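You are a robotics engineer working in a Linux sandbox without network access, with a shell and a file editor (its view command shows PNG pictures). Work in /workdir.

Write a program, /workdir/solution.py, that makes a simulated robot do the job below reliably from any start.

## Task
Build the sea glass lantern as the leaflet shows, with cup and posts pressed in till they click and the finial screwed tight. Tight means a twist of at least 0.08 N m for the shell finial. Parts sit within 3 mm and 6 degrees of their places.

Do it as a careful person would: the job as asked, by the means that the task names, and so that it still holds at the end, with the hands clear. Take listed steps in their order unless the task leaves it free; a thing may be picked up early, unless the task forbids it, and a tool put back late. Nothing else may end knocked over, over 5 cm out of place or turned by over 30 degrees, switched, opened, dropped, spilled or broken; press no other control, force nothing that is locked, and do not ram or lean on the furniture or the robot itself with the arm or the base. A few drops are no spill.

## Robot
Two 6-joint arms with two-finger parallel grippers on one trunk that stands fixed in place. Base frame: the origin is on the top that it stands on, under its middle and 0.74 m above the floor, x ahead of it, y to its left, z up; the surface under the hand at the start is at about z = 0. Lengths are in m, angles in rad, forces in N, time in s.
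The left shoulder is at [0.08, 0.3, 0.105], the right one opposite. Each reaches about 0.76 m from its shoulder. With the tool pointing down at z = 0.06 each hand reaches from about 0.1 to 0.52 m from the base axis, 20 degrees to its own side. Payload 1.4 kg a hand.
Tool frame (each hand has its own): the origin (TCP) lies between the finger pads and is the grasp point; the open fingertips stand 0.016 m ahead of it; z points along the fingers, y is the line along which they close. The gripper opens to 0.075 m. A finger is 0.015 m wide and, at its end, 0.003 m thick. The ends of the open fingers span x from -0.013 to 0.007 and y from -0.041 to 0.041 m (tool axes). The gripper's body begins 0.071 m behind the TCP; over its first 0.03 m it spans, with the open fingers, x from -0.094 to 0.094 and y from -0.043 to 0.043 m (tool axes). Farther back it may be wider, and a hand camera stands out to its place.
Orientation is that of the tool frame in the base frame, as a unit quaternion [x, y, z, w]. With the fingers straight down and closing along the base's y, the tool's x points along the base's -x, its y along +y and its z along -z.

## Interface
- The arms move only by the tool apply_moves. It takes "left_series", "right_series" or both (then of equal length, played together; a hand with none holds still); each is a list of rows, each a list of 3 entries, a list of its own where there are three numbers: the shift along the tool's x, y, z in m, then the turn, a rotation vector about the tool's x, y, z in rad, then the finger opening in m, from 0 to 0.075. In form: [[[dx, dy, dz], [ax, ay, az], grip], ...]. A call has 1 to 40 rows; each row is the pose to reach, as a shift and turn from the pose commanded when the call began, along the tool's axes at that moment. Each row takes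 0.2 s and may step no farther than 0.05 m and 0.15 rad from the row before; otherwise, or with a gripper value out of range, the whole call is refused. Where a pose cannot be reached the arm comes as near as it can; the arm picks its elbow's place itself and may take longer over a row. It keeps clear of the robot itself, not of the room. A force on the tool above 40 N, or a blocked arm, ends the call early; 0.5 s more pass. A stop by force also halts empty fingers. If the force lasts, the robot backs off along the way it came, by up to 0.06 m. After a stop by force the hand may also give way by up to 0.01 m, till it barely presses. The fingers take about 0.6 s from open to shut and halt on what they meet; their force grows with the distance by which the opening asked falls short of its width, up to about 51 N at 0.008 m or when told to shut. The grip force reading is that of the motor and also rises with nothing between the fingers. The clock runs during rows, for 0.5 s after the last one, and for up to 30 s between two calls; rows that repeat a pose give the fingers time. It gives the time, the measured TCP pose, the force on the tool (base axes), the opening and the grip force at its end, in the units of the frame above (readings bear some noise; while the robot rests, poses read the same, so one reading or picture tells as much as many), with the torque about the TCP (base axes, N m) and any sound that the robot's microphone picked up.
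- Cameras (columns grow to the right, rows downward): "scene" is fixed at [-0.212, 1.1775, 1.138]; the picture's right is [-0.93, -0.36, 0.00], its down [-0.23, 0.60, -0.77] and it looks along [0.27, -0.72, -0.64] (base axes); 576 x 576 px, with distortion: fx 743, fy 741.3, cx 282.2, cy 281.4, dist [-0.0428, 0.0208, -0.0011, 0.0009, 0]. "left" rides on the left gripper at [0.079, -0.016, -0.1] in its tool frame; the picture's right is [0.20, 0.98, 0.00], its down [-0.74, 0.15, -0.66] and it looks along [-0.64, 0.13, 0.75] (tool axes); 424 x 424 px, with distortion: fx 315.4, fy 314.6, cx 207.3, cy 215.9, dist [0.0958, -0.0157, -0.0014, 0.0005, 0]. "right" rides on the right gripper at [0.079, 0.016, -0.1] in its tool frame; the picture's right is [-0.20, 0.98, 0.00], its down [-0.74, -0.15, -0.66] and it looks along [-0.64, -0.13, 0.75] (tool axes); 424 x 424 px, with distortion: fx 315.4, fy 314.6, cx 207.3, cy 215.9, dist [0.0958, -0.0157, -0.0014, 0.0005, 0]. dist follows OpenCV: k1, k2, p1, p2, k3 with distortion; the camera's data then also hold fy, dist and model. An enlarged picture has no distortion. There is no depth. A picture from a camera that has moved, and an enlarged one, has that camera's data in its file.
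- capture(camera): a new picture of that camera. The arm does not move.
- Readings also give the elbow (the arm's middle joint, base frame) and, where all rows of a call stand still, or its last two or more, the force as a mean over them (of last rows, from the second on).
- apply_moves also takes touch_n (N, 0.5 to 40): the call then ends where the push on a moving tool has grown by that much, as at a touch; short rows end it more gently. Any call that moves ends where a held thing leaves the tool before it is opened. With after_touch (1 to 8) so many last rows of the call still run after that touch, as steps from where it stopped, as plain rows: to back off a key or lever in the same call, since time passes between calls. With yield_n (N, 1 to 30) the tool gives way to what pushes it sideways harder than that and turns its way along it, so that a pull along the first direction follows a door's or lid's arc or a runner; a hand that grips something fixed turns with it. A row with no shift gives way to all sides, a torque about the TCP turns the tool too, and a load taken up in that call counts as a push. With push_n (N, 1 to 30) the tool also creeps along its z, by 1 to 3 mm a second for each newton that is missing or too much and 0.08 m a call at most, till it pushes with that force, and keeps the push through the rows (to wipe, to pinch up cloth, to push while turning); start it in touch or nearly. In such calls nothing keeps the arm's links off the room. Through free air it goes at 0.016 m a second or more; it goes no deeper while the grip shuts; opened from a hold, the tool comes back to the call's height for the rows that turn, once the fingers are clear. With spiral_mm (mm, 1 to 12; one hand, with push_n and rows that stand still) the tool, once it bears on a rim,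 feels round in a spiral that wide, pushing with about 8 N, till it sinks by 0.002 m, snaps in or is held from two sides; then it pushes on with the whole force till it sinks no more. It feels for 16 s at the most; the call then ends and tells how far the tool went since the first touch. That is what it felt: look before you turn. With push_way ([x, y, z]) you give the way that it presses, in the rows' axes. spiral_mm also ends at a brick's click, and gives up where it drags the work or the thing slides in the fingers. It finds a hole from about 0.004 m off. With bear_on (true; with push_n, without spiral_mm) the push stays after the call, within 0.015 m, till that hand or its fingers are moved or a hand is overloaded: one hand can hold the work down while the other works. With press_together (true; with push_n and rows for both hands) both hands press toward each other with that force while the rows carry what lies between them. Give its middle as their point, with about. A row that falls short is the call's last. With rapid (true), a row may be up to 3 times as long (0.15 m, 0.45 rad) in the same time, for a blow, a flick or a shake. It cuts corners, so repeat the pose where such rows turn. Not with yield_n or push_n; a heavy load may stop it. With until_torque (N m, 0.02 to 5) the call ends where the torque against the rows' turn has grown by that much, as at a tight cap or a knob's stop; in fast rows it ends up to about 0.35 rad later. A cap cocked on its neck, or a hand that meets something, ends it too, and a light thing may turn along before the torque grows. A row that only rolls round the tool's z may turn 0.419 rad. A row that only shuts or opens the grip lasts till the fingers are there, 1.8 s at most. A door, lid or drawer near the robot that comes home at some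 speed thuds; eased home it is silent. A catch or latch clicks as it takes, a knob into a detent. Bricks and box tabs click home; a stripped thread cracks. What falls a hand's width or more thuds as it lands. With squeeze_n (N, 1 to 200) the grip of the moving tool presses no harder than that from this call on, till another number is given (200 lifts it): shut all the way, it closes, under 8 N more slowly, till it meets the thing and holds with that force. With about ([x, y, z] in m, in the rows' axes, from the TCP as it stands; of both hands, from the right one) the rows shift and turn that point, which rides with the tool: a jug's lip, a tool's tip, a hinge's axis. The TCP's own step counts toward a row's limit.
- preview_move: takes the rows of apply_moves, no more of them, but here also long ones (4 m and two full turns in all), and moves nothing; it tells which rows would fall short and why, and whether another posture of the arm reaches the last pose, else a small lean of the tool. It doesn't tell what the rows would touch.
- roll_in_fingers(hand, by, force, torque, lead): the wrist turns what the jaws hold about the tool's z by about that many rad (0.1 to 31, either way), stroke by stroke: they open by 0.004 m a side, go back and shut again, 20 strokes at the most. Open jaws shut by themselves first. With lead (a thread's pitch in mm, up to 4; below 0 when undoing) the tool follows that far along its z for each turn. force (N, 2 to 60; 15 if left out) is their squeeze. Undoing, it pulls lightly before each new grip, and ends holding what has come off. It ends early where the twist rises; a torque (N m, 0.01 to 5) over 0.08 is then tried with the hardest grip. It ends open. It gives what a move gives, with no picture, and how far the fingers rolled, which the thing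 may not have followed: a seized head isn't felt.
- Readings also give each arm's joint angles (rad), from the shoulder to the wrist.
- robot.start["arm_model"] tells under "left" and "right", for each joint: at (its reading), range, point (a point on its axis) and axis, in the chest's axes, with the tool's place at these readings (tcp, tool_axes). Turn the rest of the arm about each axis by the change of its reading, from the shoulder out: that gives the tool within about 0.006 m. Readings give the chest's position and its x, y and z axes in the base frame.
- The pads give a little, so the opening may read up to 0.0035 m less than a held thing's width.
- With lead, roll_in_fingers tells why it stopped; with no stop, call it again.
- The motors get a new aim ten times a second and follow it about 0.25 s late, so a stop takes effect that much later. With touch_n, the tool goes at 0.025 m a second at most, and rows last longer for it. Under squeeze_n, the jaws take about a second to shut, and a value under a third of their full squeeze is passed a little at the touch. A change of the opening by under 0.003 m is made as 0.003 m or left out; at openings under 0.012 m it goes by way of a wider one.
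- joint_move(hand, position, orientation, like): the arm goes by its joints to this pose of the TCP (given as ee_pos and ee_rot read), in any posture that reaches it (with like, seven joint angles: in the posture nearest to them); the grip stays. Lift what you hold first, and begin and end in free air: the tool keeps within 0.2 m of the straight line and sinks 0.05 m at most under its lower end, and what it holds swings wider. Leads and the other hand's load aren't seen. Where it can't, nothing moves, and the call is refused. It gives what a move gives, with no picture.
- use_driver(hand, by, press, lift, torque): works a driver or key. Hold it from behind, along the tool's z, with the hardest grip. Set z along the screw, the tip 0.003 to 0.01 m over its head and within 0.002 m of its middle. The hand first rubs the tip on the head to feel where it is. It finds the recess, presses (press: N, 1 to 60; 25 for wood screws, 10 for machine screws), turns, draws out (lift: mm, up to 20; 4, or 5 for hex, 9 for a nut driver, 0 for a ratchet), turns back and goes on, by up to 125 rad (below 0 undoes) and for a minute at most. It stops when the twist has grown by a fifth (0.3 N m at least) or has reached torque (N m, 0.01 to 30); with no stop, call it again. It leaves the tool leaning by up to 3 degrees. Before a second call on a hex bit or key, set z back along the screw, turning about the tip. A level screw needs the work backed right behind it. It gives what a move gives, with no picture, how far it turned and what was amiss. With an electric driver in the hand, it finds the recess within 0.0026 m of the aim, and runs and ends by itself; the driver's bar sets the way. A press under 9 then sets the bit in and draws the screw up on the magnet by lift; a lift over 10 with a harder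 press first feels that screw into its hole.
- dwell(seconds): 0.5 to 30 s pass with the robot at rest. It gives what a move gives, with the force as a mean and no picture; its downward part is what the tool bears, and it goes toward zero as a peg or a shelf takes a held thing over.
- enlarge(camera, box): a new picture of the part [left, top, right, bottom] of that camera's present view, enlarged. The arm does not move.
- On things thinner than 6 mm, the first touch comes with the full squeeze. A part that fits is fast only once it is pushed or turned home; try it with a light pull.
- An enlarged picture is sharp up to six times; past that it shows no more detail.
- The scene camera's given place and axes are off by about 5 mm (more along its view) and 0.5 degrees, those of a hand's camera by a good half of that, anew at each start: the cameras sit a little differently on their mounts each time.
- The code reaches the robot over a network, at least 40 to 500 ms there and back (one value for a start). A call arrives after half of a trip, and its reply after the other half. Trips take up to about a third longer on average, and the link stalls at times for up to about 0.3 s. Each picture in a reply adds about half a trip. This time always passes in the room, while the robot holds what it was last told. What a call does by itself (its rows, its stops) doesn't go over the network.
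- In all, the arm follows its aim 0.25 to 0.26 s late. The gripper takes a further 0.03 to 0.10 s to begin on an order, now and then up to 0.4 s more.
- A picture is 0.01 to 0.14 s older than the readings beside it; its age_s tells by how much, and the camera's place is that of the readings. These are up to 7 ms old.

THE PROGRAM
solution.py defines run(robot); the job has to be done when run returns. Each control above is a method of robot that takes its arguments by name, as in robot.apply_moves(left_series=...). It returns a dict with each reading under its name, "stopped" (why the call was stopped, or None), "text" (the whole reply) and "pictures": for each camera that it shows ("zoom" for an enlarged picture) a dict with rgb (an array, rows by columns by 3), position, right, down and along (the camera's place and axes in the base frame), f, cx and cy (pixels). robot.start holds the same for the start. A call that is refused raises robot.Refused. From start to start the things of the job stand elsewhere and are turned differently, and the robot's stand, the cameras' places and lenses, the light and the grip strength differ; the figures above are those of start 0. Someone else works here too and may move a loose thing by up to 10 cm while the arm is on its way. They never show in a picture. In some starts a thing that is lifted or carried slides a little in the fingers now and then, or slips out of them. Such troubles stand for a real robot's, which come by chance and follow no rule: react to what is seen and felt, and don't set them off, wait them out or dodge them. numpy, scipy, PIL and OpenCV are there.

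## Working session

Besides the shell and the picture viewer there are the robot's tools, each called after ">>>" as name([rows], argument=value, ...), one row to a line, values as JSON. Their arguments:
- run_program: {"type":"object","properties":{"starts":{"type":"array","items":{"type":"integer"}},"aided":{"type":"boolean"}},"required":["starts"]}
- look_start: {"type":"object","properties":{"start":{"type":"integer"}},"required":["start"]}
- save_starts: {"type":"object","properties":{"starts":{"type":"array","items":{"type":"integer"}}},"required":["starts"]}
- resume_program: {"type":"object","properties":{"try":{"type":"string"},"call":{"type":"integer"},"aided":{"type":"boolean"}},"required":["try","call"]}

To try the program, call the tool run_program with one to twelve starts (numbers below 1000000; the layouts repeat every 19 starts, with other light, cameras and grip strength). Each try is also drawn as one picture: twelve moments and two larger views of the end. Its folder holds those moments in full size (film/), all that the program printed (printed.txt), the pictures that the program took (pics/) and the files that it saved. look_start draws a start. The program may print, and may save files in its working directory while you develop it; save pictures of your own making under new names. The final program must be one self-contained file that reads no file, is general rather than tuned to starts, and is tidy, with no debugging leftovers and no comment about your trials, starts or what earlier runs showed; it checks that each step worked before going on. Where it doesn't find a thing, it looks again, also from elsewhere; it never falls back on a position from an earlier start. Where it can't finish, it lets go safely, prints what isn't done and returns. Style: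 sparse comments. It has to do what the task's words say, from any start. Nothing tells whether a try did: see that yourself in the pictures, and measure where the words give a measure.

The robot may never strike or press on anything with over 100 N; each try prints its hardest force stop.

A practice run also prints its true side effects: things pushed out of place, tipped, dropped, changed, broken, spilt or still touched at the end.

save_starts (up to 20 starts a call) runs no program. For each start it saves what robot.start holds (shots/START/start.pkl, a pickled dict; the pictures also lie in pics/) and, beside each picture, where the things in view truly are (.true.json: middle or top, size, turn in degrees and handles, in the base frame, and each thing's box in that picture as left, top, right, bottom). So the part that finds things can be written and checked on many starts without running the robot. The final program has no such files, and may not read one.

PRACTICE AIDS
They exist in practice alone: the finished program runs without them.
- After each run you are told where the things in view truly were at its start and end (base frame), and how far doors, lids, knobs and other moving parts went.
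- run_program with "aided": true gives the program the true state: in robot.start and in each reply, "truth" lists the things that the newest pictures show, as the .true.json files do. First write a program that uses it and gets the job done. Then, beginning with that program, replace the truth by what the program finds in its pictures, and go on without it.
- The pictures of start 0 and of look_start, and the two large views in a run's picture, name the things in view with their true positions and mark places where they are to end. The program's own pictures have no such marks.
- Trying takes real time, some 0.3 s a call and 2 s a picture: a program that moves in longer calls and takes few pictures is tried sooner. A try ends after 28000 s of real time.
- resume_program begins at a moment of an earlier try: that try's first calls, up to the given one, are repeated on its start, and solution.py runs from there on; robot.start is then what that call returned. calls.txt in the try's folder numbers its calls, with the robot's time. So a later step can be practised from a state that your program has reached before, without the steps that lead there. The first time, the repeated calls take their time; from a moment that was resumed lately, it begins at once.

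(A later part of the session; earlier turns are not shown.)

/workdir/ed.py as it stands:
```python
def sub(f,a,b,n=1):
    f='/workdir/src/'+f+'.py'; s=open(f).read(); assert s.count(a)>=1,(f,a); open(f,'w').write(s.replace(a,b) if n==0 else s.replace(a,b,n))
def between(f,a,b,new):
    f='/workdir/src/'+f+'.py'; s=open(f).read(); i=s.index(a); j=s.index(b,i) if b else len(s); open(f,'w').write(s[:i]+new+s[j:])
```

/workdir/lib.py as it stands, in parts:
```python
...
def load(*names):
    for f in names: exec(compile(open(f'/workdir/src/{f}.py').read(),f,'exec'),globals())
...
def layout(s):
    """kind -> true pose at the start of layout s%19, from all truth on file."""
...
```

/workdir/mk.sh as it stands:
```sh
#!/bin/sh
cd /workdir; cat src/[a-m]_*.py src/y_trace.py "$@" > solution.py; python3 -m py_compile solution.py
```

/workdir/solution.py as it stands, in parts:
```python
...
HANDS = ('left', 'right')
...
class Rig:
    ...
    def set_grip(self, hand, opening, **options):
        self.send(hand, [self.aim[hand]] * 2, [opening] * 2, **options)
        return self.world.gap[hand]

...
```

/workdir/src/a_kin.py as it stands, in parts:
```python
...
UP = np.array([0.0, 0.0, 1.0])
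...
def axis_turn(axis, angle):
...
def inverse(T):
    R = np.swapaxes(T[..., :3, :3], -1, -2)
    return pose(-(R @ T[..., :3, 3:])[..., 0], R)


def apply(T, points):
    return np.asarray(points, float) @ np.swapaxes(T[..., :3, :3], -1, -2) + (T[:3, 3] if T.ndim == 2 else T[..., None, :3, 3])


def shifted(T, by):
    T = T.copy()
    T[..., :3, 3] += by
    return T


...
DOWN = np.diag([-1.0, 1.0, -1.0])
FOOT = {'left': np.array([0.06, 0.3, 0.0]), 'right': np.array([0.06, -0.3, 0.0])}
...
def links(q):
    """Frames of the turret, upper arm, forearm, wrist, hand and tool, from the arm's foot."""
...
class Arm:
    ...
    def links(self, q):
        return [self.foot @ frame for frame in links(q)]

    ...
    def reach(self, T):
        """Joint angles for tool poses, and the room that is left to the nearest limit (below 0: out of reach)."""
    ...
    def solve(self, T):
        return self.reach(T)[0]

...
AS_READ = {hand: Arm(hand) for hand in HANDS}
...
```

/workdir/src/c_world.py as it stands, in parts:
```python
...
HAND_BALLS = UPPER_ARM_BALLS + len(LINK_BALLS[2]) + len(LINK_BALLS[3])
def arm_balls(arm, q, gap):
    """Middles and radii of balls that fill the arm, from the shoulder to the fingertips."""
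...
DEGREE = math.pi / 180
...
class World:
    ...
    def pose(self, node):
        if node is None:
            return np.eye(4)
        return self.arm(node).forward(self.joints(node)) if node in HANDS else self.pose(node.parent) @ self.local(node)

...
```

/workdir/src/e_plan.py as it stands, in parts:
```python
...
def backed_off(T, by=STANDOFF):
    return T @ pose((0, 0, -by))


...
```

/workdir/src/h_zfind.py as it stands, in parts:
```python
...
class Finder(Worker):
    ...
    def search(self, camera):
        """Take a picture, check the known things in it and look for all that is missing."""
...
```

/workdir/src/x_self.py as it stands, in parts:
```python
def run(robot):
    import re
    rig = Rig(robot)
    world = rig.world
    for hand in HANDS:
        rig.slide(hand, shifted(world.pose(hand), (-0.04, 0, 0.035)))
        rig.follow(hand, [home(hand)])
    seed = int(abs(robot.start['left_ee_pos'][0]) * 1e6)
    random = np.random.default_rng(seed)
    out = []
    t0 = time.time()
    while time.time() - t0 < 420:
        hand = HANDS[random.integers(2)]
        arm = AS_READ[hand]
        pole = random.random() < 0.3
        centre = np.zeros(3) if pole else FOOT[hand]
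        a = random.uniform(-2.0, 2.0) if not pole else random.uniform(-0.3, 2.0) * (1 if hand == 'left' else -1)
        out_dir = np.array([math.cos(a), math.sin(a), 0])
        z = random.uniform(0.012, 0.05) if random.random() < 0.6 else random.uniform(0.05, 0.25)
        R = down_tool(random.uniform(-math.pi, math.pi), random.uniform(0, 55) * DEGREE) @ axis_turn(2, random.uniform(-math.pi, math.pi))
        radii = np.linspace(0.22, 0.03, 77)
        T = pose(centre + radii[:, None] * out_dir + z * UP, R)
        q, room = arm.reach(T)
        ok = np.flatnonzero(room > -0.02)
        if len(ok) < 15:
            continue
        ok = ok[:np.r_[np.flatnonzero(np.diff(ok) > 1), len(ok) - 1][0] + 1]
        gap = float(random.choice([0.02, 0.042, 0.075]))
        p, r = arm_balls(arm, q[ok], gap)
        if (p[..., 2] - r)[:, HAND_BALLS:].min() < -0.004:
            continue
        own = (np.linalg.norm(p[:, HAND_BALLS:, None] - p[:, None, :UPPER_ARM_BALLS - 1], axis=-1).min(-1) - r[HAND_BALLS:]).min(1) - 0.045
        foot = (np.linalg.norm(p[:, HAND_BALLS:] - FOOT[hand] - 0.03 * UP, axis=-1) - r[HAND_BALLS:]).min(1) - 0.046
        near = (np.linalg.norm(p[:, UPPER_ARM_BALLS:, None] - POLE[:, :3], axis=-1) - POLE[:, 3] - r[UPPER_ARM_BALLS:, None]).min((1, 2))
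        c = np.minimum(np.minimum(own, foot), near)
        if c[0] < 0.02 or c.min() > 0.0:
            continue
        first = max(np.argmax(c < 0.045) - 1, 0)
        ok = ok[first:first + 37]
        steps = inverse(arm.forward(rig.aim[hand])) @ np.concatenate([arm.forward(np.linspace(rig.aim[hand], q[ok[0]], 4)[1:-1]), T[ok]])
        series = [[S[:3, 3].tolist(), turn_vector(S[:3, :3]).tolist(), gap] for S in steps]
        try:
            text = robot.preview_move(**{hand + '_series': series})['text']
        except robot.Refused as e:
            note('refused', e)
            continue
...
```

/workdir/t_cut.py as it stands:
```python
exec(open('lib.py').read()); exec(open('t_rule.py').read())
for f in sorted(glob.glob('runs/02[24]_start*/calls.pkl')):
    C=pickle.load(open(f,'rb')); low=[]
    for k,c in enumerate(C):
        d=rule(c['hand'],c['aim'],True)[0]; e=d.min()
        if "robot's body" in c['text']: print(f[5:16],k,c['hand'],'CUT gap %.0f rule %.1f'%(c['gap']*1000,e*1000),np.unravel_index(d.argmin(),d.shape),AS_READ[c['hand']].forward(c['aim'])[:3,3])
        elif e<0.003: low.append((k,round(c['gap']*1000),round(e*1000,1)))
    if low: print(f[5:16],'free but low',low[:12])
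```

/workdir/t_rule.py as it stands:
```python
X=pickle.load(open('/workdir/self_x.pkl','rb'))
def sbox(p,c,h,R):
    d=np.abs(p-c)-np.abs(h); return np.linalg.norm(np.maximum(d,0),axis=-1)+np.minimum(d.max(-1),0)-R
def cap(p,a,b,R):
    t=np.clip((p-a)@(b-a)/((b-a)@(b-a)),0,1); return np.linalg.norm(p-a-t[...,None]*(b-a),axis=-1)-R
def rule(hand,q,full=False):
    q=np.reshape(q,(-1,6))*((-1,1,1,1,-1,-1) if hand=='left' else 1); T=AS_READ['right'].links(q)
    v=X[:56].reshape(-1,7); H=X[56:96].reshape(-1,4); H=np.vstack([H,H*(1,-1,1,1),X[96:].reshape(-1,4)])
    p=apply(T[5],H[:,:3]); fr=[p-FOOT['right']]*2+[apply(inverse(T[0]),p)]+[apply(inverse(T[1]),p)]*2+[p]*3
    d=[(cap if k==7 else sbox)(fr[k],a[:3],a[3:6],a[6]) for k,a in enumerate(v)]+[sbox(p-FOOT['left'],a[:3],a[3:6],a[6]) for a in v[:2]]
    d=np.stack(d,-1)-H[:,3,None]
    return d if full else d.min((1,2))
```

```bash
cd /workdir && python3 - <<'EOF'
from ed import *
sub('t_rule.py',"def rule(hand,q,full=False):","def rule(hand,q,gap,full=False):")
sub('t_rule.py',"H=X[56:96].reshape(-1,4);","H=X[56:96].reshape(-1,4).copy(); H[[0,1,2,3,4,5,7],1]+=(gap-0.075)/2;")
sub('t_cut.py',"c['aim'],True","c['aim'],c['gap'],True")
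EOF
OMP_NUM_THREADS=1 python3 t_cut.py | sed 's/np.int64//g; s/np.float64//g'
python3 - <<'EOF'
from ed import *
f='/workdir/src/x_self.py'
sub(f,"    out = []\n","    out = []\n    gaps = {'left': 0.028, 'right': 0.042}\n    for hand in HANDS:\n        rig.set_grip(hand, gaps[hand])\n")
sub(f,"gap = float(random.choice([0.02, 0.042, 0.075]))","gap = gaps[hand]")
sub(f,"random.random() < 0.3","random.random() < 0.2")
sub(f,"random.uniform(0.012, 0.05) if random.random() < 0.6 else random.uniform(0.05, 0.25)","random.uniform(0.012, 0.03) if random.random() < 0.4 else random.uniform(0.03, 0.13)")
sub(f,"        if c[0] < 0.02 or c.min() > 0.0:\n            continue\n        first = max(np.argmax(c < 0.045) - 1, 0)","        c = rule(hand, q[ok], gap)\n        if c[0] < 0.01 or c.min() > 0.008:\n            continue\n        first = max(np.argmax(c < 0.035) - 1, 0)")
sub(f,"np.linspace(0.22, 0.03, 77)","np.linspace(0.24, 0.03, 106)")
EOF
(echo; echo; cat t_rule.py | sed "s#X=pickle.load.*#X=np.array($(python3 -c "import pickle;print(pickle.load(open('self_x.pkl','rb')).round(4).tolist())"))#") > /tmp/r.py; cat src/[a-m]_*.py src/y_trace.py /tmp/r.py src/x_self.py > solution.py; python3 -m py_compile solution.py
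```

```text
024_start46 326 right CUT gap 42 rule 1.8 ((0), (1)) [ 0.1028 -0.1793  0.0787]
024_start46 333 left CUT gap 42 rule 10.7 ((10), (9)) [ 0.084  -0.1867  0.0848]
024_start46 339 right CUT gap 42 rule 0.9 ((0), (1)) [ 0.1031 -0.1799  0.0774]
024_start46 345 right CUT gap 42 rule -4.4 ((0), (0)) [ 0.0673 -0.1641  0.0826]
024_start46 349 left CUT gap 42 rule 10.4 ((10), (9)) [ 0.0828 -0.1841  0.0847]
024_start46 355 right CUT gap 42 rule -2.3 ((1), (0)) [ 0.0739 -0.1854  0.084 ]
024_start46 362 right CUT gap 42 rule 0.1 ((0), (1)) [ 0.1027 -0.1803  0.0769]
024_start46 free but low [(327, 42, (1.8)), (340, 42, (0.9)), (354, 42, (-6.1)), (356, 42, (-2.3)), (363, 42, (0.1))]
024_start49 free but low [(292, 27, (2.9))]
024_start55 330 right CUT gap 58 rule 2.8 ((20), (3)) [ 0.257  -0.3532  0.1045]
024_start55 335 right CUT gap 58 rule 3.5 ((20), (3)) [ 0.233  -0.2858  0.0886]
024_start55 359 right CUT gap 42 rule -14.4 ((5), (3)) [ 0.1691 -0.3767  0.0578]
024_start55 368 right CUT gap 42 rule -15.4 ((5), (3)) [ 0.1686 -0.3777  0.056 ]
024_start55 free but low [(334, 58, (-1.3)), (358, 42, (0.0)), (360, 42, (-14.4)), (367, 42, (-1.1)), (369, 42, (-15.4)), (376, 42, (-1.8)), (377, 42, (-17.2)), (378, 41, (-13.1)), (379, 41, (-13.1)), (380, 41, (-12.4)), (381, 26, (-12.4)), (382, 26, (-22.4))]
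024_start56 260 left CUT gap 42 rule 4.9 ((20), (3)) [0.2345 0.3221 0.0659]
024_start6/ 88 left CUT gap 68 rule 2.0 ((20), (3)) [0.1884 0.2262 0.0385]
024_start6/ free but low [(89, 68, (2.0))]Traceback (most recent call last):
  File "<stdin>", line 2, in <module>
  File "/workdir/ed.py", line 2, in sub
    f='/workdir/src/'+f+'.py'; s=open(f).read(); assert s.count(a)>=1,(f,a); open(f,'w').write(s.replace(a,b) if n==0 else s.replace(a,b,n))
                                 ~~~~^^^
FileNotFoundError: [Errno 2] No such file or directory: '/workdir/src/t_rule.py.py'
Traceback (most recent call last):
  File "<stdin>", line 3, in <module>
  File "/workdir/ed.py", line 2, in sub
    f='/workdir/src/'+f+'.py'; s=open(f).read(); assert s.count(a)>=1,(f,a); open(f,'w').write(s.replace(a,b) if n==0 else s.replace(a,b,n))
                                 ~~~~^^^
FileNotFoundError: [Errno 2] No such file or directory: '/workdir/src//workdir/src/x_self.py.py'
```

>>> run_program(starts=[18,8])

```text
start 18: the program ran to its end; ended at 159 s after 1973 calls; force stops 0; side effects: none; picture: runs/026_start18/film.png
truly, at the start (base frame, m): lantern base middle [0.367, 0.038, 0.017], turned -98.0 degrees; sea glass pane middle [0.42, -0.155, 0.057], turned 7.0 degrees; sea glass pane middle [0.43, -0.235, 0.057], turned 7.0 degrees; sea glass pane middle [0.425, -0.195, 0.057], turned 7.0 degrees; sea glass pane middle [0.435, -0.274, 0.057], turned 7.0 degrees; votive candle middle [0.188, 0.031, 0.025], turned -30.0 degrees; top frame middle [0.237, 0.377, 0.006], turned -75.0 degrees; lantern roof middle [0.162, -0.098, 0.03], turned 40.0 degrees; corner post middle [0.417, 0.334, 0.07], turned -101.0 degrees; corner post middle [0.408, 0.285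, 0.07], turned -101.0 degrees; corner post middle [0.399, 0.236, 0.07], turned -101.0 degrees; corner post middle [0.389, 0.187, 0.07], turned -101.0 degrees; candle cup middle [0.227, 0.157, 0.012], turned 137.0 degrees; shell finial middle [0.145, -0.301, 0.014], turned -157.0 degrees; pane block middle [0.428, -0.215, 0.013], turned -83.0 degrees; post block middle [0.403, 0.26, 0.014], turned -101.0 degrees
truly, at the end (base frame, m): lantern base middle [0.367, 0.038, 0.017], turned -98.0 degrees; sea glass pane middle [0.42, -0.155, 0.057], turned 7.0 degrees; sea glass pane middle [0.43, -0.235, 0.057], turned 7.0 degrees; sea glass pane middle [0.425, -0.195, 0.057], turned 7.0 degrees; sea glass pane middle [0.435, -0.274, 0.057], turned 7.0 degrees; votive candle middle [0.188, 0.031, 0.025], turned -30.0 degrees; top frame middle [0.237, 0.377, 0.006], turned -75.0 degrees; lantern roof middle [0.162, -0.098, 0.03], turned 40.0 degrees; corner post middle [0.417, 0.334, 0.07], turned -101.0 degrees; corner post middle [0.408, 0.285, 0.07], turned -101.0 degrees; corner post middle [0.399, 0.236, 0.07], turned -101.0 degrees; corner post middle [0.389, 0.187, 0.07], turned -101.0 degrees; candle cup middle [0.227, 0.157, 0.012], turned 137.0 degrees; shell finial middle [0.145, -0.301, 0.014], turned -157.0 degrees; post block middle [0.403, 0.26, 0.014], turned -101.0 degrees; pane block middle [0.428, -0.215, 0.013], turned -83.0 degrees
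1969

start 8: the program ran to its end; ended at 234 s after 1824 calls; force stops 0; side effects: none; picture: runs/026_start8/film.png
truly, at the start (base frame, m): lantern base middle [0.335, -0.05, 0.017], turned -3.0 degrees; sea glass pane middle [0.451, -0.305, 0.057], turned -9.0 degrees; sea glass pane middle [0.438, -0.384, 0.057], turned -9.0 degrees; sea glass pane middle [0.445, -0.344, 0.057], turned -9.0 degrees; sea glass pane middle [0.432, -0.423, 0.057], turned -9.0 degrees; votive candle middle [0.481, 0.247, 0.025], turned 5.0 degrees; top frame middle [0.22, 0.228, 0.006], turned 104.0 degrees; lantern roof middle [0.292, -0.278, 0.03], turned -94.0 degrees; corner post middle [0.401, 0.293, 0.07], turned -98.0 degrees; corner post middle [0.394, 0.244, 0.07], turned -98.0 degrees; corner post middle [0.387, 0.194, 0.07], turned -98.0 degrees; corner post middle [0.38, 0.145, 0.07], turned -98.0 degrees; candle cup middle [0.473, -0.111, 0.012], turned -20.0 degrees; shell finial middle [0.113, -0.186, 0.014], turned -25.0 degrees; pane block middle [0.441, -0.364, 0.013], turned -99.0 degrees; post block middle [0.391, 0.219, 0.014], turned -98.0 degrees
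truly, at the end (base frame, m): sea glass pane middle [0.451, -0.305, 0.057], turned -9.0 degrees; sea glass pane middle [0.438, -0.384, 0.057], turned -9.0 degrees; sea glass pane middle [0.445, -0.344, 0.057], turned -9.0 degrees; sea glass pane middle [0.432, -0.423, 0.057], turned -9.0 degrees; votive candle middle [0.481, 0.247, 0.025], turned 5.0 degrees; top frame middle [0.22, 0.228, 0.006], turned 104.0 degrees; lantern roof middle [0.292, -0.278, 0.03], turned -94.0 degrees; corner post middle [0.401, 0.293, 0.07], turned -98.0 degrees; corner post middle [0.394, 0.244, 0.07], turned -98.0 degrees; corner post middle [0.387, 0.194, 0.07], turned -98.0 degrees; corner post middle [0.38, 0.145, 0.07], turned -98.0 degrees; shell finial middle [0.113, -0.186, 0.014], turned -25.0 degrees; post block middle [0.391, 0.219, 0.014], turned -98.0 degrees; pane block middle [0.441, -0.364, 0.013], turned -99.0 degrees; thumb nut middle [0.545, 0.51, 0.008], turned 90.0 degrees; wick bar middle [0.48, 0.58, 0.007], turned -90.0 degrees
1820
```

```bash
cd /workdir && sed -i 's/def rule(hand,q,full=False):/def rule(hand,q,gap,full=False):/; s/H=X\[56:96\].reshape(-1,4);/H=X[56:96].reshape(-1,4).copy(); H[[0,1,2,3,4,5,7],1]+=(gap-0.075)\/2;/' t_rule.py && sed -i "s/c\['aim'\],True/c['aim'],c['gap'],True/" t_cut.py
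OMP_NUM_THREADS=1 python3 t_cut.py | sed 's/np.int64//g; s/np.float64//g'
python3 - <<'EOF'
from ed import *
f='x_self'
sub(f,"    out = []\n","    out = []\n    gaps = {'left': 0.028, 'right': 0.042}\n    for hand in HANDS:\n        rig.set_grip(hand, gaps[hand])\n")
sub(f,"gap = float(random.choice([0.02, 0.042, 0.075]))","gap = gaps[hand]")
sub(f,"random.random() < 0.3","random.random() < 0.2")
sub(f,"random.uniform(0.012, 0.05) if random.random() < 0.6 else random.uniform(0.05, 0.25)","random.uniform(0.012, 0.03) if random.random() < 0.4 else random.uniform(0.03, 0.13)")
sub(f,"        if c[0] < 0.02 or c.min() > 0.0:\n            continue\n        first = max(np.argmax(c < 0.045) - 1, 0)","        c = rule(hand, q[ok], gap)\n        if c[0] < 0.01 or c.min() > 0.008:\n            continue\n        first = max(np.argmax(c < 0.035) - 1, 0)")
sub(f,"np.linspace(0.22, 0.03, 77)","np.linspace(0.24, 0.03, 106)")
EOF
(echo; echo; cat t_rule.py | sed "s#X=pickle.load.*#X=np.array($(python3 -c "import pickle;print(pickle.load(open('self_x.pkl','rb')).round(4).tolist())"))#") > /tmp/r.py; cat src/[a-m]_*.py src/y_trace.py /tmp/r.py src/x_self.py > solution.py; python3 -m py_compile solution.py; grep -n "gaps\[hand\]" solution.py
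```

```text
024_start46 326 right CUT gap 42 rule 7.5 ((1), (0)) [ 0.1028 -0.1793  0.0787]
024_start46 333 left CUT gap 42 rule 10.4 ((11), (8)) [ 0.084  -0.1867  0.0848]
024_start46 339 right CUT gap 42 rule 5.8 ((1), (0)) [ 0.1031 -0.1799  0.0774]
024_start46 345 right CUT gap 42 rule 5.2 ((0), (0)) [ 0.0673 -0.1641  0.0826]
024_start46 349 left CUT gap 42 rule 10.3 ((10), (8)) [ 0.0828 -0.1841  0.0847]
024_start46 355 right CUT gap 42 rule -0.9 ((20), (4)) [ 0.0739 -0.1854  0.084 ]
024_start46 362 right CUT gap 42 rule 5.1 ((1), (0)) [ 0.1027 -0.1803  0.0769]
024_start46 free but low [(354, 42, (-4.1)), (356, 42, (-0.9))]
024_start55 330 right CUT gap 58 rule 2.8 ((20), (3)) [ 0.257  -0.3532  0.1045]
024_start55 335 right CUT gap 58 rule 3.5 ((20), (3)) [ 0.233  -0.2858  0.0886]
024_start55 359 right CUT gap 42 rule 1.4 ((5), (3)) [ 0.1691 -0.3767  0.0578]
024_start55 368 right CUT gap 42 rule 0.6 ((5), (3)) [ 0.1686 -0.3777  0.056 ]
024_start55 free but low [(334, 58, (-1.3)), (360, 42, (1.4)), (369, 42, (0.6)), (377, 42, (-0.9)), (378, 41, (2.7)), (379, 41, (2.4)), (380, 41, (2.9)), (382, 26, (1.1))]
024_start56 260 left CUT gap 42 rule 4.9 ((20), (3)) [0.2345 0.3221 0.0659]
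024_start6/ 88 left CUT gap 68 rule 2.0 ((20), (3)) [0.1884 0.2262 0.0385]
024_start6/ free but low [(89, 68, (2.0))]
2401:        rig.set_grip(hand, gaps[hand])
2419:        gap = gaps[hand]
```

>>> run_program(starts=[18,8])

```text
start 18: the program ran to its end; ended at 188 s after 2201 calls; force stops 0; side effects: none; picture: runs/027_start18/film.png
truly, at the start (base frame, m): lantern base middle [0.367, 0.038, 0.017], turned -98.0 degrees; sea glass pane middle [0.42, -0.155, 0.057], turned 7.0 degrees; sea glass pane middle [0.43, -0.235, 0.057], turned 7.0 degrees; sea glass pane middle [0.425, -0.195, 0.057], turned 7.0 degrees; sea glass pane middle [0.435, -0.274, 0.057], turned 7.0 degrees; votive candle middle [0.188, 0.031, 0.025], turned -30.0 degrees; top frame middle [0.237, 0.377, 0.006], turned -75.0 degrees; lantern roof middle [0.162, -0.098, 0.03], turned 40.0 degrees; corner post middle [0.417, 0.334, 0.07], turned -101.0 degrees; corner post middle [0.408, 0.285, 0.07], turned -101.0 degrees; corner post middle [0.399, 0.236, 0.07], turned -101.0 degrees; corner post middle [0.389, 0.187, 0.07], turned -101.0 degrees; candle cup middle [0.227, 0.157, 0.012], turned 137.0 degrees; shell finial middle [0.145, -0.301, 0.014], turned -157.0 degrees; pane block middle [0.428, -0.215, 0.013], turned -83.0 degrees; post block middle [0.403, 0.26, 0.014], turned -101.0 degrees
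truly, at the end (base frame, m): lantern base middle [0.367, 0.038, 0.017], turned -98.0 degrees; sea glass pane middle [0.42, -0.155, 0.057], turned 7.0 degrees; sea glass pane middle [0.43, -0.235, 0.057], turned 7.0 degrees; sea glass pane middle [0.425, -0.195, 0.057], turned 7.0 degrees; sea glass pane middle [0.435, -0.274, 0.057], turned 7.0 degrees; votive candle middle [0.188, 0.031, 0.025], turned -30.0 degrees; top frame middle [0.237, 0.377, 0.006], turned -75.0 degrees; lantern roof middle [0.162, -0.098, 0.03], turned 40.0 degrees; corner post middle [0.417, 0.334, 0.07], turned -101.0 degrees; corner post middle [0.408, 0.285, 0.07], turned -101.0 degrees; corner post middle [0.399, 0.236, 0.07], turned -101.0 degrees; corner post middle [0.389, 0.187, 0.07], turned -101.0 degrees; candle cup middle [0.227, 0.157, 0.012], turned 137.0 degrees; shell finial middle [0.145, -0.301, 0.014], turned -157.0 degrees; post block middle [0.403, 0.26, 0.014], turned -101.0 degrees; pane block middle [0.428, -0.215, 0.013], turned -83.0 degrees
2195

start 8: the program ran to its end; ended at 266 s after 1999 calls; force stops 0; side effects: none; picture: runs/027_start8/film.png
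truly, at the start (base frame, m): lantern base middle [0.335, -0.05, 0.017], turned -3.0 degrees; sea glass pane middle [0.451, -0.305, 0.057], turned -9.0 degrees; sea glass pane middle [0.438, -0.384, 0.057], turned -9.0 degrees; sea glass pane middle [0.445, -0.344, 0.057], turned -9.0 degrees; sea glass pane middle [0.432, -0.423, 0.057], turned -9.0 degrees; votive candle middle [0.481, 0.247, 0.025], turned 5.0 degrees; top frame middle [0.22, 0.228, 0.006], turned 104.0 degrees; lantern roof middle [0.292, -0.278, 0.03], turned -94.0 degrees; corner post middle [0.401, 0.293, 0.07], turned -98.0 degrees; corner post middle [0.394, 0.244, 0.07], turned -98.0 degrees; corner post middle [0.387, 0.194, 0.07], turned -98.0 degrees; corner post middle [0.38, 0.145, 0.07], turned -98.0 degrees; candle cup middle [0.473, -0.111, 0.012], turned -20.0 degrees; shell finial middle [0.113, -0.186, 0.014], turned -25.0 degrees; pane block middle [0.441, -0.364, 0.013], turned -99.0 degrees; post block middle [0.391, 0.219, 0.014], turned -98.0 degrees
truly, at the end (base frame, m): sea glass pane middle [0.451, -0.305, 0.057], turned -9.0 degrees; sea glass pane middle [0.438, -0.384, 0.057], turned -9.0 degrees; sea glass pane middle [0.445, -0.344, 0.057], turned -9.0 degrees; sea glass pane middle [0.432, -0.423, 0.057], turned -9.0 degrees; votive candle middle [0.481, 0.247, 0.025], turned 5.0 degrees; top frame middle [0.22, 0.228, 0.006], turned 104.0 degrees; lantern roof middle [0.292, -0.278, 0.03], turned -94.0 degrees; corner post middle [0.401, 0.293, 0.07], turned -98.0 degrees; corner post middle [0.394, 0.244, 0.07], turned -98.0 degrees; corner post middle [0.387, 0.194, 0.07], turned -98.0 degrees; corner post middle [0.38, 0.145, 0.07], turned -98.0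 degrees; shell finial middle [0.113, -0.186, 0.014], turned -25.0 degrees; post block middle [0.391, 0.219, 0.014], turned -98.0 degrees; pane block middle [0.441, -0.364, 0.013], turned -99.0 degrees; thumb nut middle [0.545, 0.51, 0.008], turned 90.0 degrees; wick bar middle [0.48, 0.58, 0.007], turned -90.0 degrees
1993
```

```bash
cd /workdir && ./mk.sh && cat > t_self7.py <<'EOF'
exec(open('lib.py').read())
from scipy.optimize import least_squares
Q=[];G=[];isb=[]
for f in glob.glob('runs/02[567]_start*/self.pkl'):
    for d in pickle.load(open(f,'rb')):
        t=d['text']; m=(-1,1,1,1,-1,-1) if d['hand']=='left' else 1; g=d['gap'] if '027' in f else 0.075
        if 'every row' in t: Q.append(d['q'][-1]*m); G.append(g); isb.append(False); continue
        n=int(re.search(r'fall short: row (\d+)',t).group(1))-3
        if n>0 and 'body' in re.search(r'\(row (\d+): ([^;]*)',t).group(2): Q.append(d['q'][n-1:n+1].mean(0)*m); G.append(g); isb.append(True)
Q,G,isb=map(np.array,(Q,G,isb)); print(len(Q),isb.sum())
arm=AS_READ['right']; F=FOOT['right']; T=arm.links(Q)
def sbox(p,c,h,R):
    d=np.abs(p-c)-np.abs(h); return np.linalg.norm(np.maximum(d,0),axis=-1)+np.minimum(d.max(-1),0)-R
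LEAN=inverse(pose((0,0,0.085),axis_turn(1,-0.33)))
M={'foot':shifted(T[5],-F),'tur':inverse(T[0])@T[5],'up':inverse(T[1])@T[5],'base':T[5],'lean':LEAN@T[5]}
BODY=[('foot',(0,0,0.02,0.026,0.095,0.033,0.0)),('up',(0,0,0.014,0.002,0.001,0.019,0.031)),('up',(0.004,0,0.12,0.008,0.008,0.1,0.009)),
      ('base',(0,0,0.03,0.015,0.01,0.04,0.022)),('lean',(0,0,0.3,0.001,0.001,0.3,0.008))]
fing=np.array([(3.3,1.7,10.2,16.3),(-16.8,0.6,-4.6,20.4),(0,3.8,-21.8,21.9),(-39.3,3.4,-37.5,27.5),(-78.1,11.6,-62.4,30.1),(-3,13,-60,27.3)])/1000
palm=np.array([(-76.9,20,-74.8,31.1),(-10,20,-75,28)])/1000
solo=np.array([(-42.1,0,-114.9,44.2),(-48.8,0,-175,45.8),(85,19.8,-109,27.),(76.8,14.4,-130,20),(30.6,10.8,-118.1,19.6)])/1000
x0=np.r_[np.ravel([b[1] for b in BODY]),fing.ravel(),palm.ravel(),solo.ravel()]; n=7*len(BODY); nf,npm=len(fing),len(palm)
side=np.r_[np.ones(nf),np.zeros(npm),-np.ones(nf),np.zeros(npm),np.zeros(len(solo))]
def parts(x):
    H=x[n:].reshape(-1,4); k=nf+npm; return x[:n].reshape(-1,7),np.vstack([H[:k],H[:k]*(1,-1,1,1),H[k:]])
def model(x):
    v,H=parts(x); C=H[None,:,:3]+(G[:,None]/2*side)[...,None]*(0,1,0)
    return np.stack([sbox(apply(M[fr],C),a[:3],a[3:6],a[6]) for (fr,_),a in zip(BODY,v)],-1)-H[:,3,None]
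def active(x,w,b):
    v,H=parts(x); e=np.zeros(len(w)); C=H[b,:3]+(G/2*side[b])[:,None]*(0,1,0)
    for k,((fr,_),a) in enumerate(zip(BODY,v)):
        m=w==k; e[m]=sbox(np.einsum('nij,nj->ni',M[fr][m,:3,:3],C[m])+M[fr][m,:3,3],a[:3],a[3:6],a[6])-H[b[m],3]
    return e
W=0.15
def res(x):
    e=model(x).min((1,2)); return np.r_[np.where(isb,e,np.minimum(e,0)),(x-x0)*W]
def jac(x):
    d=model(x); w=d.min(1).argmin(1); b=d.min(2).argmin(1); e=active(x,w,b)
    J=np.array([(active(x+1e-5*u,w,b)-e)/1e-5 for u in np.eye(len(x))]).T; J[~isb&(e>0)]=0
    return np.vstack([J,np.eye(len(x))*W])
if __name__=='__main__':
  x=x0
  for fs in (0.004,0.002):
    x=least_squares(res,x,jac,loss='soft_l1',f_scale=fs,x_scale=0.01,max_nfev=60).x
  v,H=parts(x); np.set_printoptions(precision=1); print(v*1000); print(x[n:].reshape(-1,4)*1000)
  d=model(x)[isb]; e=d.min((1,2)); print(np.percentile(e,[0,1,5,25,50,75,95,99,100])*1000)
  which=d.min(1).argmin(1); ball=d.min(2).argmin(1); k=nf+npm; ball=np.where(ball<2*k,ball%k,ball-k)
  for w in range(len(BODY)):
    m=which==w
    if m.sum(): print(BODY[w][0],m.sum(),np.percentile(e[m],[0,5,50,95,100])*1000,np.bincount(ball[m]))
  for g in np.unique(G): print(g,np.percentile(e[G[isb]==g],[5,50,95])*1000)
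  pickle.dump(x,open('self_x7.pkl','wb'))
EOF
time OMP_NUM_THREADS=1 python3 t_self7.py
```

```text
10351 8635
[[  0.3   1.3  15.9  10.5  79.7  28.9  14.7]
 [ -2.    1.2  17.6  -0.   -0.   20.1  32.8]
 [  4.6   1.4 120.    8.6   6.7 100.    7.2]
 [ -7.8   0.2  15.1   7.6   1.4  25.1  35.9]
 [  2.9  -0.2 299.9  -0.    0.3 300.1   4.7]]
[[   5.     2.8    9.1   16.6]
 [ -14.9    2.     0.8   20. ]
 [   0.8    7.1  -31.4   24.2]
 [ -39.4    3.9  -36.5   28.9]
 [ -75.9   10.3  -62.4   33.5]
 [  -3.4   14.2  -61.    28. ]
 [ -75.7   20.5  -77.    36.1]
 [ -12.1   24.3  -74.6   34. ]
 [ -42.3   -0.3 -115.2   46.5]
 [ -47.6    0.  -173.4   46.1]
 [  84.4   20.2 -110.4   29.4]
 [  77.3   16.2 -130.1   20.6]
 [  30.9   10.8 -118.2   20.7]]
[-21.2  -9.2  -4.7  -1.5   0.    1.6   5.    9.8  54.9]
foot 2417 [-21.2  -6.5   0.2   5.1  54.9] [876 243 477 217 223 236  23  19   2   0  99   2]
up 4458 [-13.7  -3.4   0.    3.6  21.8] [ 251   46  407  171  590 1199   38  158   42   42 1438   69    7]
up 182 [-4.5 -2.8 -0.   2.4 36.1] [  0   0   0   0   0   0   0   0   0   0 179   3]
base 951 [-16.9  -8.3   0.1   7.6  36.7] [303 146 106  48 202  74  53   2   0   0  17]
lean 627 [-7.3 -4.4 -0.1 12.1 33.8] [ 59  30   3  19 245  31  81   3   0  33 119   3   1]
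0.028 [-4.7  0.2  4.8]
0.042 [-4.4 -0.1  4.4]
0.075 [-4.8  0.1  5.2]
real	0m36.030s
user	0m35.380s
sys	0m0.612s
```

```bash
cd /workdir && cat > t_rule.py <<'EOF'
X=pickle.load(open('/workdir/self_x7.pkl','rb'))
def sbox(p,c,h,R):
    d=np.abs(p-c)-np.abs(h); return np.linalg.norm(np.maximum(d,0),axis=-1)+np.minimum(d.max(-1),0)-R
LEAN=inverse(pose((0,0,0.085),axis_turn(1,-0.33)))
def rule(hand,q,gap,full=False):
    q=np.reshape(q,(-1,6))*((-1,1,1,1,-1,-1) if hand=='left' else 1); T=AS_READ['right'].links(q)
    v=X[:35].reshape(-1,7); H=X[35:].reshape(-1,4).copy(); H[:6,1]+=gap/2; H=np.vstack([H[:8],H[:8]*(1,-1,1,1),H[8:]])
    p=apply(T[5],H[:,:3]); u=apply(inverse(T[1]),p); fr=[p-FOOT['right'],u,u,p,apply(LEAN,p)]
    d=[sbox(fr[k],a[:3],a[3:6],a[6]) for k,a in enumerate(v)]+[sbox(p-FOOT['left'],v[0,:3],v[0,3:6],v[0,6])]
    d=np.stack(d,-1)-H[:,3,None]
    return d if full else d.min((1,2))
EOF
cat > t_18b.py <<'EOF'
exec(open('lib.py').read()); exec(open('t_rule.py').read())
np.set_printoptions(precision=2)
for s in (18,8):
    T=layout(s)['finial']; print(s,T[:3,3],T[:3,2])
    axis=T[:3,2]; rows=[]
    for name,gap,hs in (('cross',0.042,(math.pi/2,-math.pi/2)),('length',0.062,(0,math.pi))):
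      for hand in HANDS:
        rows=[]
        for h in hs:
          for dh in (-0.3,-0.15,0,0.15,0.3):
            for tilt in np.arange(-70,71,5)*DEGREE:
              for roll in np.arange(-20,21,10)*DEGREE:
                for along in ((0.008,0.017,0.023) if name=='cross' else (0.022,)):
                    yh=math.atan2(axis[1],axis[0])+h+dh
                    R=axis_turn(2,yh-math.pi/2)@axis_turn(1,-tilt)@DOWN@axis_turn(0,roll)
                    G=pose(apply(T,(0,0,along)),R)@pose((0,0,-0.008)); rows.append((G,h,dh,tilt,roll,along))
        G=np.array([r[0] for r in rows]); S=np.stack([backed_off(G,0.03),G,shifted(G,0.03*UP)],1)
        q,room=AS_READ[hand].reach(S); ok=room.min(1)>0
        p,r=arm_balls(AS_READ[hand],q[:,1],gap); ok&=(p[...,2]-r)[:,HAND_BALLS:].min(1)>-0.001
        if not ok.any(): print(name,hand,'none'); continue
        idx=np.flatnonzero(ok); c=rule(hand,q[idx],gap).reshape(-1,3); c2=rule(hand,AS_READ[hand].solve(backed_off(G[idx])),gap)
        pen=np.array([abs(rows[i][2])*0.02+abs(rows[i][4])*0.005 for i in idx])
        for k in np.argsort(-c.min(1)+pen)[:6]: print(name,hand,c[k]*1000,'%.0f'%(c2[k]*1000),np.array(rows[idx[k]][1:])*(57.3,57.3,57.3,57.3,1000),G[idx[k],:3,2],q[idx[k],1])
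EOF
OMP_NUM_THREADS=1 python3 t_18b.py
```

```text
18 [ 0.12 -0.31  0.01] [0.92 0.39 0.  ]
cross left [37.26 25.55 25.55] 53 [ 90.01   8.59 -35.    10.    23.  ] [-0.39 -0.44 -0.81] [-1.22  1.15  0.72  0.94 -0.55  1.92]
cross left [31.73 20.03 20.03] 48 [ 90.01   8.59 -35.    10.    17.  ] [-0.39 -0.44 -0.81] [-1.23  1.15  0.72  0.93 -0.54  1.93]
cross left [31.18 16.18 19.83] 50 [-90.01  17.19  45.   -10.    23.  ] [-0.42 -0.58 -0.7 ] [-1.32  1.01  0.86  0.69 -0.59 -0.87]
cross left [23.45 11.74 11.74] 40 [ 90.01   8.59 -35.    10.     8.  ] [-0.39 -0.44 -0.81] [-1.25  1.15  0.72  0.92 -0.54  1.95]
cross left [25.67 11.21 14.45] 45 [-90.01  17.19  45.   -10.    17.  ] [-0.42 -0.58 -0.7 ] [-1.33  1.02  0.85  0.68 -0.58 -0.86]
cross left [17.39  3.99  6.46] 37 [-90.01  17.19  45.   -10.     8.  ] [-0.42 -0.58 -0.7 ] [-1.34  1.02  0.84  0.68 -0.57 -0.84]
cross right [14.28  2.28  1.94] 26 [ 90.01   0.   -40.     0.    23.  ] [-0.59 -0.25 -0.77] [ 0.25  0.3   2.31  1.22 -0.1   0.12]
cross right [16.21  4.43  3.78] 28 [ 90.01  -8.59 -40.     0.    23.  ] [-0.62 -0.16 -0.77] [ 0.16  0.31  2.3   1.23 -0.06  0.07]
cross right [18.18  6.57  5.82] 30 [ 90.01 -17.19 -40.     0.    23.  ] [-0.64 -0.07 -0.77] [ 0.06  0.32  2.29  1.23 -0.03  0.03]
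cross right [13.02  0.19  1.69] 25 [ 90.01   0.   -35.   -10.    23.  ] [-0.59 -0.06 -0.81] [0.11 0.24 2.32 1.21 0.   0.24]
cross right [13.72  1.21  3.03] 26 [ 90.01   8.59 -35.   -10.    23.  ] [-0.57 -0.15 -0.81] [ 0.2   0.23  2.33  1.21 -0.03  0.29]
cross right [10.45 -2.81 -1.96] 23 [ 90.01   0.   -40.     0.    17.  ] [-0.59 -0.25 -0.77] [ 0.25  0.28  2.33  1.22 -0.1   0.12]
length left [ 6.24 -2.92  9.35] 12 [ 0.  0. 35. 10. 22.] [ 0.06 -0.59 -0.81] [-1.41  1.01  0.83  0.67 -0.04  0.19]
length left [ 9.54 -0.64  8.71] 16 [ 0.   -8.59 35.   10.   22.  ] [-0.03 -0.59 -0.81] [-1.39  1.03  0.78  0.71 -0.14  0.06]
length left [12.09  1.87  8.83] 19 [  0.   -17.19  40.    10.    22.  ] [-0.11 -0.65 -0.75] [-1.37  0.95  0.96  0.54 -0.24 -0.08]
length left [ 2.09 -4.45  8.96] 8 [ 0.  0. 40. 10. 22.] [ 0.09 -0.65 -0.75] [-1.41  0.9   1.06  0.46 -0.02  0.19]
length left [9.57 1.44 8.83] 18 [  0.   -17.19  45.    10.    22.  ] [-0.1  -0.71 -0.7 ] [-1.37  0.87  1.17  0.34 -0.25 -0.08]
length left [ 6.63 -1.7   8.69] 13 [ 0.   -8.59 40.   10.   22.  ] [-0.01 -0.66 -0.75] [-1.39  0.92  1.03  0.49 -0.13  0.05]
length right [31.32 16.4  16.2 ] 38 [  0.    17.19 -35.    10.    22.  ] [-0.5   0.32 -0.81] [-0.41  0.2   2.37  1.19  0.1  -0.38]
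length right [26.54 14.1  14.12] 39 [  0.    17.19 -40.     0.    22.  ] [-0.41  0.49 -0.77] [-0.56  0.25  2.38  1.19  0.2  -0.24]
length right [26.94 13.62 10.45] 33 [  0.     8.59 -35.    10.    22.  ] [-0.44  0.39 -0.81] [-0.5   0.18  2.39  1.18  0.13 -0.42]
length right [21.78 11.68  9.29] 33 [  0.     8.59 -40.     0.    22.  ] [-0.34  0.55 -0.77] [-0.66  0.22  2.41  1.17  0.23 -0.28]
length right [25.08 13.97 12.02] 33 [  0.    17.19 -35.     0.    22.  ] [-0.37  0.44 -0.82] [-0.55  0.15  2.42  1.16  0.18 -0.27]
length right [28.84 16.02 12.41] 33 [  0.    17.19 -30.    10.    22.  ] [-0.45  0.26 -0.85] [-0.38  0.11  2.41  1.17  0.08 -0.42]
8 [ 0.13 -0.2   0.01] [-0.91  0.42  0.  ]
cross left [25.69 16.8  16.92] 45 [-90.01  17.19 -15.    10.     8.  ] [-0.28 -0.14 -0.95] [-1.25  1.01  0.82  1.27 -0.31  1.15]
cross left [22.99 16.46 16.56] 40 [-90.01  17.19 -10.    10.     8.  ] [-0.19 -0.15 -0.97] [-1.28  0.95  0.9   1.2  -0.23  1.17]
cross left [20.29 16.15 16.23] 36 [-90.01  17.19  -5.    10.     8.  ] [-0.11 -0.16 -0.98] [-1.3   0.89  0.98  1.14 -0.15  1.19]
cross left [17.95 13.12 13.2 ] 35 [-90.01   8.59  -5.    10.     8.  ] [-0.13 -0.14 -0.98] [-1.3   0.96  0.85  1.22 -0.16  1.03]
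cross left [13.84  9.47 10.38] 30 [-90.01   0.     0.    10.     8.  ] [-0.07 -0.16 -0.98] [-1.33  0.95  0.86  1.2  -0.11  0.9 ]
cross left [15.52 11.92 12.92] 31 [-90.01   8.59   0.    10.     8.  ] [-0.05 -0.17 -0.98] [-1.33  0.9   0.96  1.14 -0.09  1.05]
cross right [35.85 18.16 18.37] 61 [-90.01  17.19 -35.    10.     8.  ] [-0.58 -0.1  -0.81] [ 0.53  0.27  2.28  1.2   0.22 -0.55]
cross right [29.13 11.94 12.17] 54 [-90.01   0.   -35.    10.     8.  ] [-0.59  0.08 -0.81] [ 0.37  0.19  2.37  1.15  0.29 -0.67]
cross right [32.56 14.89 15.12] 57 [-90.01   8.59 -35.    10.     8.  ] [-0.59 -0.01 -0.81] [ 0.45  0.23  2.32  1.17  0.26 -0.61]
cross right [33.29 17.72 17.91] 57 [-90.01  17.19 -30.    10.     8.  ] [-0.51 -0.11 -0.85] [ 0.56  0.19  2.31  1.17  0.18 -0.6 ]
cross right [26.84 11.56 11.77] 50 [-90.01   0.   -30.    10.     8.  ] [-0.52  0.05 -0.85] [ 0.41  0.11  2.39  1.13  0.26 -0.74]
cross right [30.11 14.47 14.67] 54 [-90.01   8.59 -30.    10.     8.  ] [-0.52 -0.03 -0.85] [ 0.49  0.15  2.35  1.15  0.22 -0.67]
length left [41.99 28.05 28.35] 64 [  0.   -17.19 -35.   -10.    22.  ] [-0.51 -0.3  -0.81] [-1.18  0.74  1.46  0.83 -0.62  2.  ]
length left [39.36 27.52 27.81] 60 [  0.   -17.19 -30.   -10.    22.  ] [-0.46 -0.25 -0.85] [-1.21  0.75  1.4   0.91 -0.54  2.01]
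length left [42.27 23.57 26.51] 70 [180.01 -17.19  45.    10.    22.  ] [-0.6 -0.4 -0.7] [-1.27  0.73  1.34  0.78 -0.76 -0.99]
length left [39.03 19.11 22.27] 68 [180.01  -8.59  45.    10.    22.  ] [-0.53 -0.48 -0.7 ] [-1.28  0.64  1.5   0.58 -0.7  -0.79]
length left [39.03 22.03 24.98] 66 [180.01 -17.19  40.    10.    22.  ] [-0.55 -0.35 -0.75] [-1.3   0.76  1.25  0.88 -0.68 -0.99]
length left [40.45 20.76 22.68] 69 [180.01 -17.19  45.     0.    22.  ] [-0.47 -0.52 -0.71] [-1.3   0.58  1.61  0.46 -0.64 -0.84]
length right [38.82 25.57 25.88] 45 [  0.   -17.19 -35.   -10.    22.  ] [-0.51 -0.3  -0.81] [ 0.86  0.33  2.19  1.23  0.19 -0.02]
length right [34.68 25.04 25.34] 42 [  0.   -17.19 -30.   -10.    22.  ] [-0.46 -0.25 -0.85] [ 0.86  0.24  2.24  1.18  0.19 -0.03]
length right [36.04 20.84 21.18] 44 [  0.    -8.59 -35.   -10.    22.  ] [-0.46 -0.37 -0.81] [0.94 0.35 2.17 1.24 0.15 0.04]
length right [40.56 22.85 22.87] 53 [  0.   -17.19 -40.     0.    22.  ] [-0.43 -0.48 -0.77] [ 0.97  0.42  2.12  1.29  0.09 -0.11]
length right [38.43 22.68 22.7 ] 52 [  0.   -17.19 -35.     0.    22.  ] [-0.39 -0.42 -0.82] [ 0.98  0.34  2.17  1.24  0.08 -0.12]
length right [36.23 22.55 22.55] 50 [  0.   -17.19 -30.     0.    22.  ] [-0.34 -0.37 -0.87] [ 0.99  0.25  2.22  1.19  0.08 -0.13]
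```

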